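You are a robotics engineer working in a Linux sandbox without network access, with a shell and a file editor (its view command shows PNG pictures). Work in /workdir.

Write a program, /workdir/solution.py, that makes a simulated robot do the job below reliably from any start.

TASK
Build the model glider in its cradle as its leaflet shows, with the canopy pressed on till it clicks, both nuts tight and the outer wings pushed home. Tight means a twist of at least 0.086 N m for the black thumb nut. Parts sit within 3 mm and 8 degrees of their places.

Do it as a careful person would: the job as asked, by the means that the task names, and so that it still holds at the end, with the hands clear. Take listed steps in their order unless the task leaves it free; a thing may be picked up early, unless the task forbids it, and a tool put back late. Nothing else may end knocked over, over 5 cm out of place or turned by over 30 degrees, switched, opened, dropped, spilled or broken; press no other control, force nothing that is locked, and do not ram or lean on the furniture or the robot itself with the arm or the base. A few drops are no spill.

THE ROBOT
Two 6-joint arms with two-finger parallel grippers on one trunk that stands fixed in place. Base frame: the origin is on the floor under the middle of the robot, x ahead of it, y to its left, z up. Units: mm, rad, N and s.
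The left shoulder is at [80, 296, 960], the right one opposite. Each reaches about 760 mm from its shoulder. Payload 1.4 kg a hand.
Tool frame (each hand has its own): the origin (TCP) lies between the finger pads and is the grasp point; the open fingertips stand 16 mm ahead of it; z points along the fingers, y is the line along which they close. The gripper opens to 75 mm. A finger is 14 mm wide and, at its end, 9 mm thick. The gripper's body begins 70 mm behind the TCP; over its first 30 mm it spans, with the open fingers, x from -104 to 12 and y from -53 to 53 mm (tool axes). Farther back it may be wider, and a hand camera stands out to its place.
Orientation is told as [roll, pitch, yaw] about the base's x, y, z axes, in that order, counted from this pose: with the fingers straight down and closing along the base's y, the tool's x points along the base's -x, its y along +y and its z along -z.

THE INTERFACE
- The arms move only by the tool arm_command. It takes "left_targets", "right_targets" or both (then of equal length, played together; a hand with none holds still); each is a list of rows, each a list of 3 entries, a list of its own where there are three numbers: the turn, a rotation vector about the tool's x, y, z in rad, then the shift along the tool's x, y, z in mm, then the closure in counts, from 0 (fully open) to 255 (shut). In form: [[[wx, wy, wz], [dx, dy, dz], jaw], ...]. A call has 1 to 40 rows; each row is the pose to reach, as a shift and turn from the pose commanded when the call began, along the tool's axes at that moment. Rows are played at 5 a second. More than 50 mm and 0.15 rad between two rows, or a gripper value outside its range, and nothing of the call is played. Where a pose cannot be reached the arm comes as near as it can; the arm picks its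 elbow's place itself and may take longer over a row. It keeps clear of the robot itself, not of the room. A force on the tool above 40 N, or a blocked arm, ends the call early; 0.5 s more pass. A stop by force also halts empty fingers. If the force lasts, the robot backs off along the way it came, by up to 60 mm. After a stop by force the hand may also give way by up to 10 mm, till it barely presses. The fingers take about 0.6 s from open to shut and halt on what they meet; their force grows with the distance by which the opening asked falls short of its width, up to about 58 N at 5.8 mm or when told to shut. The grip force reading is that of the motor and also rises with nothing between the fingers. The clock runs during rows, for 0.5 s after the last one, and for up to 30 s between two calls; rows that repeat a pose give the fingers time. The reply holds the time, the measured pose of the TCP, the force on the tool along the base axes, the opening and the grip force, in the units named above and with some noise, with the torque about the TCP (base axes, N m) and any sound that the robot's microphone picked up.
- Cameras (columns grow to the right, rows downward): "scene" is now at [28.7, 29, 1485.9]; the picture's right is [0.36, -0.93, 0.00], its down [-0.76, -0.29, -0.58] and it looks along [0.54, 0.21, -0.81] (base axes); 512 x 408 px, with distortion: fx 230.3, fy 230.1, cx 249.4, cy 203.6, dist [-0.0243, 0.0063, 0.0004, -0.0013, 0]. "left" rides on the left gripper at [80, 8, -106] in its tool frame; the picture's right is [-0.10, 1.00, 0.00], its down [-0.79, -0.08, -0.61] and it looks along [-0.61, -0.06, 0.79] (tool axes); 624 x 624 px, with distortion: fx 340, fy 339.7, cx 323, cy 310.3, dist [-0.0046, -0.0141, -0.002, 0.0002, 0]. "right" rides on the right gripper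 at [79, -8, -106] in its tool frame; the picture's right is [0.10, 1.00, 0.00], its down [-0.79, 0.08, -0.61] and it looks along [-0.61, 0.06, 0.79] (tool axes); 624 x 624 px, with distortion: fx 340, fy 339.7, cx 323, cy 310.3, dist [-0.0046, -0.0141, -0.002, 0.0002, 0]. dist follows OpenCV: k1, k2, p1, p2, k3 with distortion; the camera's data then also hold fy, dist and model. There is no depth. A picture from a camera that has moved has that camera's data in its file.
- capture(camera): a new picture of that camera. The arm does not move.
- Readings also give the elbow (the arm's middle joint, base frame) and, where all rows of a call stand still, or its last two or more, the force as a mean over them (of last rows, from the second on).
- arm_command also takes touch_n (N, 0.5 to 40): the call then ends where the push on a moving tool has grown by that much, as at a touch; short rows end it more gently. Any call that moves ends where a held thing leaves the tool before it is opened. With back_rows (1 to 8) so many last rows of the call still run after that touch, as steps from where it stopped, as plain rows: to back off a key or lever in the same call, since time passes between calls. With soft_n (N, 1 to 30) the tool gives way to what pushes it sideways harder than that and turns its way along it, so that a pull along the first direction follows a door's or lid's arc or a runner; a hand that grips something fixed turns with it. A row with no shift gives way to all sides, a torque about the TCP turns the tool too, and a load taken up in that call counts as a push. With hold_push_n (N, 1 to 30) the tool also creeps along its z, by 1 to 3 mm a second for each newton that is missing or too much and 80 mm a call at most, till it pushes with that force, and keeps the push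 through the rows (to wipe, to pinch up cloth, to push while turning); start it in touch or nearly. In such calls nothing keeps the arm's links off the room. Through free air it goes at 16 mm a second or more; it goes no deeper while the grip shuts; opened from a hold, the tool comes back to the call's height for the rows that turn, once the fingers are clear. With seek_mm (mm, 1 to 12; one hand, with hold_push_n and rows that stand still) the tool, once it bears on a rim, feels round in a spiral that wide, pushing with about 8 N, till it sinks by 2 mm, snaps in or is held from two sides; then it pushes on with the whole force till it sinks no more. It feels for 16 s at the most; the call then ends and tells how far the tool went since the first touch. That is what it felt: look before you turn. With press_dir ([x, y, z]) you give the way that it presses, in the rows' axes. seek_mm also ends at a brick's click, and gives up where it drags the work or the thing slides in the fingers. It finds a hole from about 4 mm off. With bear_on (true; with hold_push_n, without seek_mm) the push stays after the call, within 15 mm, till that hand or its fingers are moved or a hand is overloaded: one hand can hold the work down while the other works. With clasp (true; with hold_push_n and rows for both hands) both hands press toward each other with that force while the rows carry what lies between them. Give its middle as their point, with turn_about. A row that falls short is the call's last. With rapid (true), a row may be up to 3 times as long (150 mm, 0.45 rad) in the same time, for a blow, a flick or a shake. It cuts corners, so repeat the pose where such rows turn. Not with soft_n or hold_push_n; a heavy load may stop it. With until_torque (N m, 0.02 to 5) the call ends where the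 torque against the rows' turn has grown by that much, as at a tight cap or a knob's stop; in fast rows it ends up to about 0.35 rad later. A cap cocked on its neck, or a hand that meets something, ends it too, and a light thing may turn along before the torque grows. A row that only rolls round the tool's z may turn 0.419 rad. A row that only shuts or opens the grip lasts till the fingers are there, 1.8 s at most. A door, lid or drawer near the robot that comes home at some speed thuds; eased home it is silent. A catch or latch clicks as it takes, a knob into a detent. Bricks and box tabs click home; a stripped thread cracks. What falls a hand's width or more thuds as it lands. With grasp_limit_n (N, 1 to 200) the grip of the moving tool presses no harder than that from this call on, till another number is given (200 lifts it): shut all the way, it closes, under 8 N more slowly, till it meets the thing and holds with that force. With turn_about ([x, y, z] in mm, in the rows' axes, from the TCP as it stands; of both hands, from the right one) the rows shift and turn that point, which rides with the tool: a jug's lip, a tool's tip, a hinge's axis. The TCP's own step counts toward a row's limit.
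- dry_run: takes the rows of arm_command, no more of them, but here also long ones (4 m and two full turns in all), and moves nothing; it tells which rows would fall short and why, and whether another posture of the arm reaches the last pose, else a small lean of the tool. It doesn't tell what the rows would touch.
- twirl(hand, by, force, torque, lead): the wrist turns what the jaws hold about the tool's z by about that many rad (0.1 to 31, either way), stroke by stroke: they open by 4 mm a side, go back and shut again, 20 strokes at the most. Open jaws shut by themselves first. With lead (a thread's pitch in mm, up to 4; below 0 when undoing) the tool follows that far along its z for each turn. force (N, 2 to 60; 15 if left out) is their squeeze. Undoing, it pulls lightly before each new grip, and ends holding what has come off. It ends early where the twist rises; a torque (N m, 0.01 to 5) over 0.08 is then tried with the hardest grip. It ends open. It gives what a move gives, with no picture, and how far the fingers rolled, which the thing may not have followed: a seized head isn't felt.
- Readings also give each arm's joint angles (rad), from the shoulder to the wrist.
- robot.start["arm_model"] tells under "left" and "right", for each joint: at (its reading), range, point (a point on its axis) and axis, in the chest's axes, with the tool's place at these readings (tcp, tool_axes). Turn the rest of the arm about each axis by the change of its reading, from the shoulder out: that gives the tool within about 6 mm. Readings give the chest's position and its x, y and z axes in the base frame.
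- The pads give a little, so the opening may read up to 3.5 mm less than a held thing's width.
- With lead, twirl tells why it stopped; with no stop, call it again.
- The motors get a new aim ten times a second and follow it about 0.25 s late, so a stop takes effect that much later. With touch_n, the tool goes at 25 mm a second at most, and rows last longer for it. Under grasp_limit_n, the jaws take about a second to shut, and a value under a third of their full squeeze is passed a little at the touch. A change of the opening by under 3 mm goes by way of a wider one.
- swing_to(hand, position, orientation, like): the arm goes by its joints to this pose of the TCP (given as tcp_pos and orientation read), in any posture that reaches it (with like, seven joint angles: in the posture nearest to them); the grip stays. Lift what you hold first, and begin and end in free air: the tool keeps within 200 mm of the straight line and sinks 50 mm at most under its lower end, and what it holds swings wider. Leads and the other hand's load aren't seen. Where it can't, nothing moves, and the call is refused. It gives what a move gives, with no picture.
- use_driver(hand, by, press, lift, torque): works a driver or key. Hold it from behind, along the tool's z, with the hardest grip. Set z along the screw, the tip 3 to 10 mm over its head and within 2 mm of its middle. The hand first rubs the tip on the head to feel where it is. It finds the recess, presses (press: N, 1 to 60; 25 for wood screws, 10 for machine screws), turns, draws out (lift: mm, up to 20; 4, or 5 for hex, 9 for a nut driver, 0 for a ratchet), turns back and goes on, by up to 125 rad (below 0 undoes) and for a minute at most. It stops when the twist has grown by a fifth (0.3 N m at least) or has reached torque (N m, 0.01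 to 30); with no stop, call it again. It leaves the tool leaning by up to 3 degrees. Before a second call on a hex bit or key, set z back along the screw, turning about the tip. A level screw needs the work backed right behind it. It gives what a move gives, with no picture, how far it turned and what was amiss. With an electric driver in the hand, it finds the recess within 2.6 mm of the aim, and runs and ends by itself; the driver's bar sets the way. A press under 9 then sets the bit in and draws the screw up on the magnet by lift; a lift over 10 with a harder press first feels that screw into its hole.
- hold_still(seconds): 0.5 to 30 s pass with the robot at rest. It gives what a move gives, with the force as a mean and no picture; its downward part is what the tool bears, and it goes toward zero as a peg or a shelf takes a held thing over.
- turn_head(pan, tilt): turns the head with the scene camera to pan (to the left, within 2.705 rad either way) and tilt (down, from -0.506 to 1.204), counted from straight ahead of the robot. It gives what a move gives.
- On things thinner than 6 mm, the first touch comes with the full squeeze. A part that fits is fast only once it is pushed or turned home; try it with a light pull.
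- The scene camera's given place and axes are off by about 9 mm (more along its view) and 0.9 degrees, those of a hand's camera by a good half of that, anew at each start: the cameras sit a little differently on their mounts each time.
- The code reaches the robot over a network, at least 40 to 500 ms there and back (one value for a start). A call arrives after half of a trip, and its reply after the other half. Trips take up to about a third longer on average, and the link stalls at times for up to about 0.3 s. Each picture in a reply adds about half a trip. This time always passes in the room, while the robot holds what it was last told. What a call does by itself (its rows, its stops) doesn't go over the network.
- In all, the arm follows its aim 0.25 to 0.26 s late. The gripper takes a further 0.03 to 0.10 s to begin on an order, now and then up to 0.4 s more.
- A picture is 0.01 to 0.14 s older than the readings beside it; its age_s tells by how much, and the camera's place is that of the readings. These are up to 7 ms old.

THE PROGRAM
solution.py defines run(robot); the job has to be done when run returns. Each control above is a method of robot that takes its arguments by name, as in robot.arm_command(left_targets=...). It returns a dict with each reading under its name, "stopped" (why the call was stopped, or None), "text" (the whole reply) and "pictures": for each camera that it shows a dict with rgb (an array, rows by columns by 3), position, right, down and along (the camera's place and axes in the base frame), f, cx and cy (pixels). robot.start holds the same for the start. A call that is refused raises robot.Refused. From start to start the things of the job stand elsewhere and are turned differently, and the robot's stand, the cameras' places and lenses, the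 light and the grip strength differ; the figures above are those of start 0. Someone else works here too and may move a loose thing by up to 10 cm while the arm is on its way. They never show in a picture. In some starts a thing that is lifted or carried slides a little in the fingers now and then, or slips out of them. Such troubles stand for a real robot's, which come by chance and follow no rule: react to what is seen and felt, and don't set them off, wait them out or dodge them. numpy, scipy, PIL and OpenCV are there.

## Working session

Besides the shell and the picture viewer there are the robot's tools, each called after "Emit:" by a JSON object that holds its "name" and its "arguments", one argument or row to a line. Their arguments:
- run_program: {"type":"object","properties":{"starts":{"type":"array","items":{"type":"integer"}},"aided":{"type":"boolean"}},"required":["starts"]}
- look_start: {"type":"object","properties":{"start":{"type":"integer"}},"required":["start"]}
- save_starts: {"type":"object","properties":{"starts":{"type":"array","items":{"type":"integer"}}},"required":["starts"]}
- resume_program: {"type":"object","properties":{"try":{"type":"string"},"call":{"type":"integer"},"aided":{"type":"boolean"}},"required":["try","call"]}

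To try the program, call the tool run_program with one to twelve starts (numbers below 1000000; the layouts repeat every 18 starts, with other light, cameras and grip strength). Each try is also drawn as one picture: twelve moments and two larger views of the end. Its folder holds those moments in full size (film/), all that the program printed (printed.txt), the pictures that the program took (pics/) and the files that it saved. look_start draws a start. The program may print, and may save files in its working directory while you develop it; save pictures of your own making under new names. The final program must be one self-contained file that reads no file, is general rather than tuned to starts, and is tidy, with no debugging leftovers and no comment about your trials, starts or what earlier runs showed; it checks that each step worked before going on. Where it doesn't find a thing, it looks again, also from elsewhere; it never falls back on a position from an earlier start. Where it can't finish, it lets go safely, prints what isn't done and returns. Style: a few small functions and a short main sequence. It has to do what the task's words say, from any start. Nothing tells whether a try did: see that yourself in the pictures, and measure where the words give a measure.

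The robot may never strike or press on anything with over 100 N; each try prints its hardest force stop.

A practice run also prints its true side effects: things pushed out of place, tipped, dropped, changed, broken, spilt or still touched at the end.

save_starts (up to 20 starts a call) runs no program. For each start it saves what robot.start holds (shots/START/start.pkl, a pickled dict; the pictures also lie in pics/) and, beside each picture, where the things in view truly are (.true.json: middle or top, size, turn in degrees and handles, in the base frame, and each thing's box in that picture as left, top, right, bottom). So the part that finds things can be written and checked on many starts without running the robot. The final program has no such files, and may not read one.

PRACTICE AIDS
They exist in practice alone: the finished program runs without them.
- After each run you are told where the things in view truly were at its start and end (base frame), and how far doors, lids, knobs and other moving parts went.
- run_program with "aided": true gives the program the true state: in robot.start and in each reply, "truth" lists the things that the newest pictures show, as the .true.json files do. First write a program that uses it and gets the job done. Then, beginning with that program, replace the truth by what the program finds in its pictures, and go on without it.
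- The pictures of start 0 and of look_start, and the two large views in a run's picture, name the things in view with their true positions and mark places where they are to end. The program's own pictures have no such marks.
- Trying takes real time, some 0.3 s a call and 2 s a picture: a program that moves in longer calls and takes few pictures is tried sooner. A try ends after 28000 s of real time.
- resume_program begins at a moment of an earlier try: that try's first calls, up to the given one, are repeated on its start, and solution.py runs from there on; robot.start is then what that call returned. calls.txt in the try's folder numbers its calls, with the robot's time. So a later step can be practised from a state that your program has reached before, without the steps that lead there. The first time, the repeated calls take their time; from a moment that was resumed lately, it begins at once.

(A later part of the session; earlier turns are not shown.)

```bash
cd /workdir; ls -la . dev runs; wc -l dev/*.py
```

```text
.:
total 48
drwxr-xr-x  8 agent agent 4096 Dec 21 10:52 .
drwxr-xr-x 22 root  root  4096 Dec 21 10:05 ..
drwxr-xr-x  2 agent agent 4096 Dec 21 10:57 dev
drwxr-xr-x  2 agent agent 4096 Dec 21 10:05 pics
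drwxr-xr-x 10 agent agent 4096 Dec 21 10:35 runs
drwxr-xr-x 20 agent agent 4096 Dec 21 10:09 shots
-rw-r--r--  1 agent agent 8463 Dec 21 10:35 solution.py
drwxr-xr-x  2 agent agent 4096 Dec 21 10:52 src
drwxr-xr-x  3 agent agent 4096 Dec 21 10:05 start0

dev:
total 1088
drwxr-xr-x 2 agent agent   4096 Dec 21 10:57 .
drwxr-xr-x 8 agent agent   4096 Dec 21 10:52 ..
-rw-r--r-- 1 agent agent   3489 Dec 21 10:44 ba.py
-rw-r--r-- 1 agent agent 978970 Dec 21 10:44 ba_008_start14.pkl
-rw-r--r-- 1 agent agent   1841 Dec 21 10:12 base0.py
-rw-r--r-- 1 agent agent   4001 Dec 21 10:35 base1.py
-rw-r--r-- 1 agent agent  15802 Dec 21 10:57 cams14.pkl
-rw-r--r-- 1 agent agent  12699 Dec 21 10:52 cams14_0.pkl
-rw-r--r-- 1 agent agent   1560 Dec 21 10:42 data.py
-rw-r--r-- 1 agent agent   2062 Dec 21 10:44 errfit.py
-rw-r--r-- 1 agent agent   2178 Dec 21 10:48 geo.py
-rw-r--r-- 1 agent agent   1833 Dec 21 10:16 kin.py
-rw-r--r-- 1 agent agent    447 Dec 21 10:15 kin0.py
-rw-r--r-- 1 agent agent   5536 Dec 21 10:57 models_fit.py
-rw-r--r-- 1 agent agent   5064 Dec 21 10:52 models_src.py
-rw-r--r-- 1 agent agent    620 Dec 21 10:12 mont.py
-rw-r--r-- 1 agent agent   1251 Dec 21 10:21 plot.py
-rw-r--r-- 1 agent agent   2310 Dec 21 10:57 poses14.pkl
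-rw-r--r-- 1 agent agent   8391 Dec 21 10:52 refine.py
-rw-r--r-- 1 agent agent   1691 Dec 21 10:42 sfm.py
-rw-r--r-- 1 agent agent   3803 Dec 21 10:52 shapes.py
-rw-r--r-- 1 agent agent   6093 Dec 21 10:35 survey.py

runs:
total 40
drwxr-xr-x 10 agent agent 4096 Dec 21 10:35 .
drwxr-xr-x  8 agent agent 4096 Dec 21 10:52 ..
drwxr-xr-x  3 agent agent 4096 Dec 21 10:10 002_start1
drwxr-xr-x  4 agent agent 4096 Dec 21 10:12 003_start7
drwxr-xr-x  4 agent agent 4096 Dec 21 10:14 004_start7
drwxr-xr-x  4 agent agent 4096 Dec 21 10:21 005_start14
drwxr-xr-x  4 agent agent 4096 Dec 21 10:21 005_start7
drwxr-xr-x  4 agent agent 4096 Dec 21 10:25 006_start7
drwxr-xr-x  4 agent agent 4096 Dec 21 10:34 007_start14
drwxr-xr-x  4 agent agent 4096 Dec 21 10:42 008_start14
   53 dev/ba.py
   33 dev/base0.py
   77 dev/base1.py
   24 dev/data.py
   32 dev/errfit.py
   38 dev/geo.py
   38 dev/kin.py
   11 dev/kin0.py
   70 dev/models_fit.py
   70 dev/models_src.py
   15 dev/mont.py
   20 dev/plot.py
  100 dev/refine.py
   41 dev/sfm.py
   75 dev/shapes.py
  116 dev/survey.py
  813 total
```

```bash
cd /workdir/dev; cat kin.py base1.py survey.py data.py
```

```text
import numpy as np
from scipy.spatial.transform import Rotation as Rot
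R0=np.diag([-1.,1,-1])
SIDE={'left':1,'right':-1}
def rx(a): c,s=np.cos(a),np.sin(a); return np.array([[1,0,0],[0,c,-s],[0,s,c]])
def ry(a): c,s=np.cos(a),np.sin(a); return np.array([[c,0,s],[0,1,0],[-s,0,c]])
def rz(a): c,s=np.cos(a),np.sin(a); return np.array([[c,-s,0],[s,c,0],[0,0,1]])
def pose(p=(0,0,0),R=np.eye(3)):
    T=np.eye(4);T[:3,:3]=R;T[:3,3]=p;return T
def inv(T): return pose(-T[:3,:3].T@T[:3,3],T[:3,:3].T)
def ori2R(o): return Rot.from_euler('xyz',o).as_matrix()@R0
def R2ori(R): return Rot.from_matrix(R@R0).as_euler('xyz')
def rotvec(R): return Rot.from_matrix(R).as_rotvec()
def rotm(w): return Rot.from_rotvec(w).as_matrix()
def joints(h,q):
    s=SIDE[h]; return np.array([-s*q[0],q[1],q[3],q[4],s*(q[5]-np.pi/2),s*q[6]])
L1,L2,A2,L3=264.,np.hypot(245,60),np.arctan2(60,245),74.
TOOL=np.array([44,0,166.35])
def fk(h,j):
    a=j[1]+j[2]-A2; c=j[1]+j[2]+j[3]
    w=np.array([20+L1*np.sin(j[1])+L2*np.sin(a)+L3*np.sin(c),0,L1*np.cos(j[1])+L2*np.cos(a)+L3*np.cos(c)])
    R=rz(j[0])@ry(c-np.pi)@rx(j[4])@rz(j[5])@R0
    return pose(np.array([60,300*SIDE[h],960])+rz(j[0])@w+R@TOOL,R)
LO=np.array([-2.5,-1.5,0.40,-1.536,-1.536,-2.059]);HI=np.array([2.5,2.059,3.05,1.536,1.536,2.059])
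def ik(h,T):
    w=T[:3,3]-T[:3,:3]@TOOL-[60,300*SIDE[h],960]
    a1=np.arctan2(w[1],w[0])
    M=rz(-a1)@T[:3,:3]@R0
    p=np.arctan2(M[0,2],M[2,2]); b=np.arcsin(np.clip(-M[1,2],-1,1)); g=np.arctan2(M[1,0],M[1,1])
    c=p+np.pi
    r=np.hypot(w[0],w[1])-20-L3*np.sin(c); z=w[2]-L3*np.cos(c)
    k=(r*r+z*z-L1*L1-L2*L2)/(2*L1*L2)
    e=np.arccos(np.clip(k,-1,1))
    if k>1: e=-(k-1)*5
    q2=np.arctan2(r,z)-np.arctan2(L2*np.sin(e),L1+L2*np.cos(e))
    q3=e+A2
    return np.array([a1,q2,q3,c-q2-q3,b,g])
def margin(j): return min((j-LO).min(),(HI-j).min())
import numpy as np
from scipy.spatial.transform import Rotation as Rot
R0=np.diag([-1.,1,-1])
SIDE={'left':1,'right':-1}
def rx(a): c,s=np.cos(a),np.sin(a); return np.array([[1,0,0],[0,c,-s],[0,s,c]])
def ry(a): c,s=np.cos(a),np.sin(a); return np.array([[c,0,s],[0,1,0],[-s,0,c]])
def rz(a): c,s=np.cos(a),np.sin(a); return np.array([[c,-s,0],[s,c,0],[0,0,1]])
def pose(p=(0,0,0),R=np.eye(3)):
    T=np.eye(4);T[:3,:3]=R;T[:3,3]=p;return T
def inv(T): return pose(-T[:3,:3].T@T[:3,3],T[:3,:3].T)
def ori2R(o): return Rot.from_euler('xyz',o).as_matrix()@R0
def R2ori(R): return Rot.from_matrix(R@R0).as_euler('xyz')
def rotvec(R): return Rot.from_matrix(R).as_rotvec()
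def rotm(w): return Rot.from_rotvec(w).as_matrix()
def joints(h,q):
    s=SIDE[h]; return np.array([-s*q[0],q[1],q[3],q[4],s*(q[5]-np.pi/2),s*q[6]])
L1,L2,A2,L3=264.,np.hypot(245,60),np.arctan2(60,245),74.
TOOL=np.array([44,0,166.35])
def fk(h,j):
    a=j[1]+j[2]-A2; c=j[1]+j[2]+j[3]
    w=np.array([20+L1*np.sin(j[1])+L2*np.sin(a)+L3*np.sin(c),0,L1*np.cos(j[1])+L2*np.cos(a)+L3*np.cos(c)])
    R=rz(j[0])@ry(c-np.pi)@rx(j[4])@rz(j[5])@R0
    return pose(np.array([60,300*SIDE[h],960])+rz(j[0])@w+R@TOOL,R)
LO=np.array([-2.5,-1.5,0.40,-1.536,-1.536,-2.059]);HI=np.array([2.5,2.059,3.05,1.536,1.536,2.059])
def ik(h,T):
    w=T[:3,3]-T[:3,:3]@TOOL-[60,300*SIDE[h],960]
    a1=np.arctan2(w[1],w[0])
    M=rz(-a1)@T[:3,:3]@R0
    p=np.arctan2(M[0,2],M[2,2]); b=np.arcsin(np.clip(-M[1,2],-1,1)); g=np.arctan2(M[1,0],M[1,1])
    c=p+np.pi
    r=np.hypot(w[0],w[1])-20-L3*np.sin(c); z=w[2]-L3*np.cos(c)
    k=(r*r+z*z-L1*L1-L2*L2)/(2*L1*L2)
    e=np.arccos(np.clip(k,-1,1))
    if k>1: e=-(k-1)*5
    q2=np.arctan2(r,z)-np.arctan2(L2*np.sin(e),L1+L2*np.cos(e))
    q3=e+A2
    return np.array([a1,q2,q3,c-q2-q3,b,g])
def margin(j): return min((j-LO).min(),(HI-j).min())
import pickle,re
class Bot:
    def __init__(s,robot):
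        s.r=robot; s.last=dict(robot.start); s.jaw={'left':0,'right':0}; s.log=[]
        s.cmd={h:s.read(h) for h in SIDE}
    def call(s,name,tag='',**kw):
        rep=getattr(s.r,name)(**kw)
        s.last={**s.last,**rep}
        s.log.append(dict(name=name,tag=tag,kw=kw,cmd={h:s.cmd[h].copy() for h in SIDE},rep={k:v for k,v in s.last.items() if k not in('pictures','arm_model')},pics={c:{k:v for k,v in p.items() if k!='rgb'} for c,p in rep.get('pictures',{}).items()}))
        if rep.get('stopped') or 'reach' in rep['text']: print('!!',name,tag,rep['stopped'],[l for l in rep['text'].split('\n') if 'reach' in l])
        return rep
    def read(s,h): return pose(s.last[h+'_tcp_pos'],ori2R(s.last[h+'_orientation']))
    def q(s,h): return joints(h,s.last[h+'_joint angles'])
    def swing(s,h,T):
        s.cmd[h]=T
        return s.call('swing_to',hand=h,position=T[:3,3].tolist(),orientation=R2ori(T[:3,:3]).tolist())
    def play(s,h,Ts,tag='',**kw):
        for i in range(0,len(Ts),40):
            I=inv(s.cmd[h]); rows=[]
            for T in Ts[i:i+40]:
                D=I@T; rows.append([rotvec(D[:3,:3]).tolist(),D[:3,3].tolist(),s.jaw[h]])
            s.cmd[h]=T
            rep=s.call('arm_command',tag,**{h+'_targets':rows},**kw)
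            m=re.search(r'as far as the arm can: row (\d+)',rep['text'])
            if m:
                k=i+int(m.group(1))-1; s.cmd[h]=Ts[k]
                if k: s.play(h,[Ts[k-1]]*2)
                return None
            if rep['stopped'] or np.linalg.norm(s.read(h)[:3,3]-T[:3,3])>25: s.save(); raise RuntimeError('off course')
        return rep
    def jpath(s,h,j0,j1,step=35,astep=0.12):
        for n in range(1,200):
            Ts=[fk(h,j0+(j1-j0)*k/n) for k in range(n+1)]
            D=[inv(a)@b for a,b in zip(Ts,Ts[1:])]
            if all(np.linalg.norm(d[:3,3])<=step and np.linalg.norm(rotvec(d[:3,:3]))<=astep for d in D): return Ts[1:]
    def goj(s,h,j,tag='',hold=0,**kw):
        Ts=s.jpath(h,ik(h,s.cmd[h]),np.array(j),**kw)
        return s.play(h,Ts+[Ts[-1]]*hold,tag)
    def save(s): pickle.dump(s.log,open('log.pkl','wb'))
import numpy as np
from scipy.spatial.transform import Rotation as Rot
R0=np.diag([-1.,1,-1])
SIDE={'left':1,'right':-1}
def rx(a): c,s=np.cos(a),np.sin(a); return np.array([[1,0,0],[0,c,-s],[0,s,c]])
def ry(a): c,s=np.cos(a),np.sin(a); return np.array([[c,0,s],[0,1,0],[-s,0,c]])
def rz(a): c,s=np.cos(a),np.sin(a); return np.array([[c,-s,0],[s,c,0],[0,0,1]])
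def pose(p=(0,0,0),R=np.eye(3)):
    T=np.eye(4);T[:3,:3]=R;T[:3,3]=p;return T
def inv(T): return pose(-T[:3,:3].T@T[:3,3],T[:3,:3].T)
def ori2R(o): return Rot.from_euler('xyz',o).as_matrix()@R0
def R2ori(R): return Rot.from_matrix(R@R0).as_euler('xyz')
def rotvec(R): return Rot.from_matrix(R).as_rotvec()
def rotm(w): return Rot.from_rotvec(w).as_matrix()
def joints(h,q):
    s=SIDE[h]; return np.array([-s*q[0],q[1],q[3],q[4],s*(q[5]-np.pi/2),s*q[6]])
L1,L2,A2,L3=264.,np.hypot(245,60),np.arctan2(60,245),74.
TOOL=np.array([44,0,166.35])
def fk(h,j):
    a=j[1]+j[2]-A2; c=j[1]+j[2]+j[3]
    w=np.array([20+L1*np.sin(j[1])+L2*np.sin(a)+L3*np.sin(c),0,L1*np.cos(j[1])+L2*np.cos(a)+L3*np.cos(c)])
    R=rz(j[0])@ry(c-np.pi)@rx(j[4])@rz(j[5])@R0
    return pose(np.array([60,300*SIDE[h],960])+rz(j[0])@w+R@TOOL,R)
LO=np.array([-2.5,-1.5,0.40,-1.536,-1.536,-2.059]);HI=np.array([2.5,2.059,3.05,1.536,1.536,2.059])
def ik(h,T):
    w=T[:3,3]-T[:3,:3]@TOOL-[60,300*SIDE[h],960]
    a1=np.arctan2(w[1],w[0])
    M=rz(-a1)@T[:3,:3]@R0
    p=np.arctan2(M[0,2],M[2,2]); b=np.arcsin(np.clip(-M[1,2],-1,1)); g=np.arctan2(M[1,0],M[1,1])
    c=p+np.pi
    r=np.hypot(w[0],w[1])-20-L3*np.sin(c); z=w[2]-L3*np.cos(c)
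    k=(r*r+z*z-L1*L1-L2*L2)/(2*L1*L2)
    e=np.arccos(np.clip(k,-1,1))
    if k>1: e=-(k-1)*5
    q2=np.arctan2(r,z)-np.arctan2(L2*np.sin(e),L1+L2*np.cos(e))
    q3=e+A2
    return np.array([a1,q2,q3,c-q2-q3,b,g])
def margin(j): return min((j-LO).min(),(HI-j).min())
import pickle,re
class Bot:
    def __init__(s,robot):
        s.r=robot; s.last=dict(robot.start); s.jaw={'left':0,'right':0}; s.log=[]
        s.cmd={h:s.read(h) for h in SIDE}
    def call(s,name,tag='',**kw):
        rep=getattr(s.r,name)(**kw)
        s.last={**s.last,**rep}
        s.log.append(dict(name=name,tag=tag,kw=kw,cmd={h:s.cmd[h].copy() for h in SIDE},rep={k:v for k,v in s.last.items() if k not in('pictures','arm_model')},pics={c:{k:v for k,v in p.items() if k!='rgb'} for c,p in rep.get('pictures',{}).items()}))
        if rep.get('stopped') or 'reach' in rep['text']: print('!!',name,tag,rep['stopped'],[l for l in rep['text'].split('\n') if 'reach' in l])
        return rep
    def read(s,h): return pose(s.last[h+'_tcp_pos'],ori2R(s.last[h+'_orientation']))
    def q(s,h): return joints(h,s.last[h+'_joint angles'])
    def swing(s,h,T):
        s.cmd[h]=T
        return s.call('swing_to',hand=h,position=T[:3,3].tolist(),orientation=R2ori(T[:3,:3]).tolist())
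    def play(s,h,Ts,tag='',**kw):
        for i in range(0,len(Ts),40):
            I=inv(s.cmd[h]); rows=[]
            for T in Ts[i:i+40]:
                D=I@T; rows.append([rotvec(D[:3,:3]).tolist(),D[:3,3].tolist(),s.jaw[h]])
            s.cmd[h]=T
            rep=s.call('arm_command',tag,**{h+'_targets':rows},**kw)
            m=re.search(r'as far as the arm can: row (\d+)',rep['text'])
            if m:
                k=i+int(m.group(1))-1; s.cmd[h]=Ts[k]
                if k: s.play(h,[Ts[k-1]]*2)
                return None
            if rep['stopped'] or np.linalg.norm(s.read(h)[:3,3]-T[:3,3])>25: s.save(); raise RuntimeError('off course')
        return rep
    def jpath(s,h,j0,j1,step=35,astep=0.12):
        for n in range(1,200):
            Ts=[fk(h,j0+(j1-j0)*k/n) for k in range(n+1)]
            D=[inv(a)@b for a,b in zip(Ts,Ts[1:])]
            if all(np.linalg.norm(d[:3,3])<=step and np.linalg.norm(rotvec(d[:3,:3]))<=astep for d in D): return Ts[1:]
    def goj(s,h,j,tag='',hold=0,**kw):
        Ts=s.jpath(h,ik(h,s.cmd[h]),np.array(j),**kw)
        return s.play(h,Ts+[Ts[-1]]*hold,tag)
    def save(s): pickle.dump(s.log,open('log.pkl','wb'))
CAM={'left':np.array([80,8,-106.]),'right':np.array([79,-8,-106.])}
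def box(lo,hi): return np.array([[x,y,z] for x in (lo[0],hi[0]) for y in np.linspace(lo[1],hi[1],3) for z in (lo[2],hi[2])])
HAND=np.vstack([box((-8,-47,-10),(8,47,16)),box((-40,-60,-50),(12,60,-40)),box((-104,-60,-100),(12,60,-70)),box((65,-35,-140),(120,35,-85)),box((-80,-40,-280),(0,40,-140))])
def clear(T,things,x0):
    P=HAND@T[:3,:3].T+T[:3,3]
    d=min((P[:,2]-740).min(),P[:,0].min()-130)
    d=min(d,(((x0+300)+(P[:,2]-740)*0.6-P[:,0])*0.85).min())
    for t in things:
        Q=(P-t['centre'])@rz(np.radians(t['yaw']))
        d=min(d,np.linalg.norm(np.maximum(np.abs(Q)-np.array(t['size'])/2,0),axis=1).min())
    return d
def survey(b,h,targets,things,x0,rng):
    views=[]
    for name,P,n,dist in targets:
        cand=[]
        for k in range(3000):
            R=rz(rng.uniform(-2.4,2.4))@ry(-rng.uniform(-0.5,1.1))@rx(rng.uniform(-.5,.5))@R0
            a=rng.uniform(0.1,0.38); d=rng.uniform(*dist)
            T=pose(np.array(P)-R@(CAM[h]+d*np.array([-np.sin(a),rng.uniform(-.1,.1),np.cos(a)])),R)
            j=ik(h,T)
            if margin(j)<0.06 or clear(T,things,x0)<22 or T[0,3]<200: continue
            cand.append((j,R@np.array([-np.sin(a),0,np.cos(a)])))
            if len(cand)>150: break
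        if not cand: print('none',name); continue
        ch=[max(cand,key=lambda c:-c[1][2])]
        while len(ch)<n: ch.append(max(cand,key=lambda c:min(np.linalg.norm(c[1]-o[1]) for o in ch)))
        views+=[(name,c[0]) for c in sorted(ch,key=lambda c:c[0][5])]
    for name,j in views:
        j0=ik(h,b.cmd[h])
        for lift in (0,0.15,0.3,0.5):
            up=np.array([0,-lift,0,0,0,0])
            way=[j0,j0+up,j+up,j] if lift else [j0,j]
            Ts=sum([b.jpath(h,u,v) for u,v in zip(way,way[1:])],[])
            if min(clear(T,things,x0) for T in Ts)>15: break
        else: print('skip',name); continue
        b.play(h,Ts+[Ts[-1]]*3)
        b.call('capture',name,camera=h)
    j0=ik(h,b.cmd[h]); b.goj(h,j0+[0,-.4,0,0,0,0])
    b.goj(h,ik(h,pose([250,SIDE[h]*480,1000],R0)))
import numpy as np, pickle, glob, cv2, json
from kin import *
def load(run):
    """list of dicts: img, cam (4x4 read pose), K, dist, hand, tag, q, tool"""
    L=pickle.load(open(f'/workdir/runs/{run}/log.pkl','rb'))
    fs=[f for f in sorted(glob.glob(f'/workdir/runs/{run}/pics/*.png'),key=lambda f:int(f.split('/')[-1].split('_')[0])) if not f.split('/')[-1].startswith('000')]
    out=[];k=0
    for i,l in enumerate(L):
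        for c,p in l['pics'].items():
            f=fs[k];k+=1; assert c in f
            d=dict(file=f,hand=c,tag=l['tag'],cam=pose(p['position'],np.array([p['right'],p['down'],p['along']]).T),K=np.array([[p['f'],0,p['cx']],[0,p['fy'],p['cy']],[0,0,1]]),dist=np.array(p['dist']),rep=l['rep'],i=i)
            d['cam'][:3,:3]=Rot.from_matrix(d['cam'][:3,:3]).as_matrix()
            if c!='scene':
                d['q']=joints(c,l['rep'][c+'_joint angles']);d['tool']=pose(l['rep'][c+'_tcp_pos'],ori2R(l['rep'][c+'_orientation']));d['cmd']=l['cmd'][c]
            out.append(d)
    return out
def img(d): return cv2.imread(d['file'])[...,::-1].copy()
def project(d,P,cam=None):
    cam=d['cam'] if cam is None else cam
    c=(np.asarray(P,float)-cam[:3,3])@cam[:3,:3]; z=np.maximum(c[...,2],1e-3); x=c[...,0]/z;y=c[...,1]/z
    k1,k2,p1,p2,k3=d['dist'];r=np.minimum(x*x+y*y,2.5);g=1+k1*r+k2*r*r
    u=x*g+2*p1*x*y+p2*(r+2*x*x);v=y*g+p1*(r+2*y*y)+2*p2*x*y
    K=d['K'];return np.stack([K[0,0]*u+K[0,2],K[1,1]*v+K[1,2]],-1)
def norm(d,uv): return cv2.undistortPoints(np.asarray(uv,float).reshape(-1,1,2),d['K'],d['dist']).reshape(-1,2)
```

```bash
cd /workdir/dev; cat shapes.py models_fit.py
```

```text
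import numpy as np
from scipy.spatial import ConvexHull

def mirrored(points):
    points = np.array(points, float)
    return np.vstack([points, points[::-1] * [1, -1, 1]])

def box(x0, x1, y0, y1, z0, z1):
    return np.array([(x, y, z) for x in (x0, x1) for y in (y0, y1) for z in (z0, z1)], float)

def slab(outline, z0, z1):
    """A prism on half an outline, mirrored in y."""
    return mirrored([(x, y, z) for z in (z0, z1) for x, y in outline])

def ring(x, y, z, r, n=24):
    a = np.arange(n) * 2 * np.pi / n
    return np.c_[x + r * np.cos(a), y + r * np.sin(a), np.full(n, z)]

def upright(x, *profile, y=0, n=24):
    return np.vstack([ring(x, y, z, r, n) for z, r in profile])

def lying(z, *profile, n=20):
    return np.vstack([ring(z, 0, x, r, n)[:, ::-1] for x, r in profile])

def oblong(x0, x1, half, z):
    return mirrored([(x0, half, z), (x1, half, z)])

class Shape:
    """Convex solids (colour, points) and flat marks (colour, outline, normal), with points spread along their edges."""
    def __init__(self, solids, marks=(), step=1.5):
        self.solids, self.marks = solids, marks
        self.corners = np.vstack([s[1] for s in solids] + [m[1] for m in marks])
        planes, self.first, edges, base = [], [], [], 0
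        for colour, points in solids:
            hull = ConvexHull(points)
            self.first.append(sum(map(len, planes)))
            planes.append(np.unique(hull.equations.round(4), axis=0))
            for i, (face, near) in enumerate(zip(hull.simplices, hull.neighbors)):
                for k, j in enumerate(near):
                    n1, n2 = hull.equations[[i, j], :3]
                    if i < j and n1 @ n2 < 0.9999 and colour:
                        edges.append((*(base + np.delete(face, k)), n1, n2, n1 @ n2 < 0.6, colour))
            base += len(points)
        for colour, points, normal in marks:
            for k in range(len(points)):
                edges.append((base + k, base + (k + 1) % len(points), normal, normal, True, colour))
            base += len(points)
        self.planes = np.vstack(planes)
        a, b, n1, n2, sharp, colour = map(np.array, zip(*edges))
        length = np.linalg.norm(self.corners[b] - self.corners[a], axis=1)
        count = np.maximum(1, np.round(length / step)).astype(int)
        e = np.repeat(np.arange(len(a)), count)
        t = np.concatenate([(np.arange(n) + .5) / n for n in count])[:, None]
        self.ia, self.ib, self.t = a[e], b[e], t
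        self.points = self.corners[a[e]] * (1 - t) + self.corners[b[e]] * t
        self.along = (self.corners[b] - self.corners[a])[e] / length[e, None]
        self.n1, self.n2, self.sharp, self.colour, self.length = n1[e], n2[e], sharp[e], colour[e], (length / count)[e]
        self.middle = (self.corners.min(0) + self.corners.max(0)) / 2
        self.radius = np.linalg.norm(self.corners - self.middle, axis=1).max()

    def hides(self, points, eye, grow):
        ray = eye - points
        t = np.clip(((self.middle - points) * ray).sum(1) / (ray * ray).sum(1), 0, 1)
        near = np.linalg.norm(points + t[:, None] * ray - self.middle, axis=1) < self.radius + 2
        room = -(points[near] @ self.planes[:, :3].T + self.planes[:, 3] - grow)
        rate = ray[near] @ self.planes[:, :3].T + 1e-9
        enter = np.maximum.reduceat(np.where(rate < 0, room / rate, 0), self.first, axis=1)
        leave = np.minimum.reduceat(np.where(rate > 0, room / rate, 1), self.first, axis=1)
        near[near] = (np.maximum(enter, 0) < leave).any(1)
        return near

    def outline(self, eye):
        f1, f2 = (((eye - self.points) * n).sum(1) for n in (self.n1, self.n2))
        keep = np.flatnonzero(np.where(self.sharp, np.maximum(f1, f2) > 0, f1 * f2 < 0))
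        return keep[~self.hides(self.points[keep], eye, -0.15)]
UP = (0, 0, 1)
def cradle():
    hw, h, cy, ch, z1, z0 = ~23.51, ~29.76, ~18.57, ~43.65, ~8.35, ~55.16
    cl, ph, pw, pc, pch = ~41.05, ~45.46, ~14.35, ~9.55, ~55.51
    c0, c1, dz, dy, pdz, pdy = ~187.96, ~199.90, ~2.04, ~2.03, ~2.52, ~1.86
    pwid = ~35.94
    def cheek(x0, x1, y0, y1, za, zb, dy, dz, s):
        return 'wood', np.array([(x, s * y, z) for x in (x0, x1) for y, z in ((y0, za), (y1, za), (y1, zb), (y0 + dy, zb), (y0, zb - dz))])
    solids = [('ply', box(~-71.00, ~223.60, -pwid, pwid, 0, z1)), ('wood', box(-z0, z0, -hw, hw, z1, h)), ('wood', box(~182.14, ~205.67, -pw, pw, z1, ph))]
    for s in (1, -1):
        solids += [cheek(-z0, -cl, cy, hw, h, ch, dy, dz, s), cheek(cl, z0, cy, hw, h, ch, dy, dz, s), cheek(c0, c1, pc, pw, ph, pch, pdy, pdz, s)]
    sl = ~31.34
    return solids, [('hole', oblong(-sl, sl, ~3.69, h), UP)]
def fuselage():
    deck, hw, seat, sw, tail, tw = ~28.91, ~18.72, ~44.59, ~14.47, ~30.56, ~9.13
    sec = [(-115.5, ~2.58, ~21.49, 15), (~-108.21, ~9.42, ~25.73, 8), (~-97.12, ~14.39, ~28.19, 3), (~-81.90, ~17.69, deck, 0), (~-60.06, hw, deck, 0), (~51.01, hw, deck, 0), (~80.24, ~13.89, deck, 8), (~107.09, ~6.24, deck, 18)]
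    hull = mirrored([p for x, w, t, b in sec for p in ((x, w, t), (x, w, t - 1))])
    belly = mirrored([p for x, w, t, b in sec for p in ((x, w - .3, t - 1), (x, w - .3, b + .4 * (t - b)), (x, .7 * w, b + .1 * (t - b)), (x, .4 * w, b))])
    x0, s1, s2 = ~-3.98, ~18.92, ~174.94
    solids = [('white', hull), ('', belly), ('white', slab([(x0, sw), (~50.51, sw), (~72.84, ~10.79), (~89.22, ~6.59)], deck, seat)),
              ('black', lying(~22.45, (105, 5), (159, 5))), ('white', box(~158.85, ~232.01, -tw, tw, ~16.83, tail)), ('black', box(~-30.57, ~30.63, -3, 3, ~-9.45, 0)),
              ('steel', upright(s1, (seat, 2.4), (~62.28, 2.4), n=12)), ('steel', upright(s2, (tail, 2.4), (~44.25, 2.4), n=12)),
              ('steel', upright(~42.95, (seat, 2), (~51.52, 2), n=12)), ('steel', upright(~194.98, (tail, 2), (~36.91, 2), n=12))]
    marks = [('hole', ring(~-68.87, 0, deck, ~7.44), UP), ('hole', oblong(~-55.25, ~-14.30, ~10.59, deck), UP),
             ('hole', oblong(~65.37, ~82.97, ~2.50, seat), UP), ('hole', oblong(~207.06, ~226.88, ~2.87, tail), UP)]
    a, b, z0, z1 = ~-56.99, ~50.07, ~17.01, ~20.99
    marks += [('blue', np.array([(a, s * hw, z0), (b, s * hw, z0), (b, s * hw, z1), (a, s * hw, z1)]), (0, s, 0)) for s in (1, -1)]
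    return solids, marks
def foil():
    return [(-28, 0), (-28, ~4.39), (~-25.13, ~7.09), (~-17.30, ~9.59), (-8, 10), (~5.94, ~8.44), (28, ~2.90), (28, 0)]
def centre():
    f, y, ty, x0, x1, z0, z1, rise = foil(), ~44.42, ~65.46, ~-13.01, ~-3.18, ~4.27, ~6.75, ~0.20
    a, b, tip = ~-10.30, ~-4.92, ~70.35
    tongue = np.array([(x, w, z + rise * (w - y) / 26) for x, w in ((x0, y), (x1, y), (x1, ty), (b, tip), (a, tip), (x0, ty)) for z in (z0, z1)])
    return ([('white', mirrored([(x, y, z) for x, z in f])), ('black', tongue), ('black', tongue * [1, -1, 1])],
            [('hole', ring(~-10.11, 0, ~9.82, ~2.84, 12), UP), ('hole', ring(~13.59, 0, ~6.14, ~2.43, 12), UP)])
def tailplane():
    top, y = ~5.64, ~66.12
    return [('orange', slab([(~-21.22, ~12.04), (~-10.20, ~58.09), (~-1.15, y), (21, y)], 0, top))], [('hole', ring(~-7.10, 0, top, ~2.88, 12), UP), ('hole', ring(~12.90, 0, top, ~2.36, 12), UP)]
def wing(colour, side):
    f = foil()
    def section(y, le, te, thick, z=0): return [(le + (x + 28) / 56 * (te - le), side * y, z + h * thick) for x, h in f]
    w = ~40.19
    mid = section(w, -28, 28, 1)
    x0, x1, z0, z1 = ~-13.65, ~-2.61, ~3.41, ~6.80
    return ([('white', np.array(section(0, -28, 28, 1) + mid)),
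             (colour, np.array(mid + section(~110.31, ~-25.90, ~24.82, ~0.88) + section(~155.05, ~-20.06, ~20.91, ~0.66) + section(170, ~-9.15, ~16.70, ~0.41)))],
            [('hole', np.array([(x0, 0, z0), (x1, 0, z0), (x1, 0, z1), (x0, 0, z1)]), (0, -side, 0))])
def pod():
    z, r, m, x1, x2, t, px, tl = ~48.76, ~9.06, ~7.49, ~11.85, ~18.92, ~4.28, ~22.23, ~8.49
    blade = np.array([(px + s * dx, y, z + s * dz) for y, dx, dz in ((3, .5, ~2.08), (~14.08, ~1.39, ~3.88), (~30.09, .8, ~2.30)) for s in (1, -1)] + [(px + 1, 13, z), (px - 1, 13, z)])
    return [('grey', lying(z, (~-22.28, ~2.04), (~-17.21, ~7.03), (~-9.25, r), (x1, r))), ('copper', lying(z, (x1, m), (x2, m))), ('black', lying(z, (x2, ~3.64), (~24.94, ~3.49), (~29.14, .5), n=10)),
            ('black', blade), ('black', (blade - [0, 0, z]) * [1, -1, -1] + [0, 0, z]), ('grey', box(~-10.93, ~10.58, -t, t, ~12.11, z - 7)), ('grey', slab([(-tl, 2.5), (tl, 2.5)], 0, 12))], []
def fin():
    top = ~55.67
    return [('blue', mirrored([(x, 3, z) for x, z in ((~-12.17, 0), (~4.86, ~51.89), (~9.84, top), (~25.57, top), (~29.59, ~51.75), (~25.57, 0))])), ('blue', box(-9.5, 9.5, -2.5, 2.5, -11, 0))], []
def canopy():
    a = np.linspace(0, np.pi / 2, 7)
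    e = ~0.78
    sec = [(-46, ~5.68, ~3.83), (~-36.51, ~10.99, ~11.66), (~-21.94, ~16.36, ~18.09), (~-0.01, ~17.37, ~22.69), (~24.94, ~17.15, ~21.75), (46, ~16.52, ~18.76)]
    return [('blue', mirrored([(x, w * np.cos(t) ** e, h * np.sin(t) ** e) for x, w, h in sec for t in a]))], []
def battery():
    x, y, l = ~19.84, ~8.94, ~16.88
    return [('yellow', box(-x, x, -y, y, 0, 24))], [('black', oblong(-l, l, ~6.36, 24), UP)]
def weight():
    r = ~6.94
    return [('brass', upright(0, (0, 5.5), (1.5, r), (~22.37, r), (24, ~5.26)))], []
def nut():
    r = ~8.69
    return [('black', upright(0, (0, r), (~10.30, r)))], []
```

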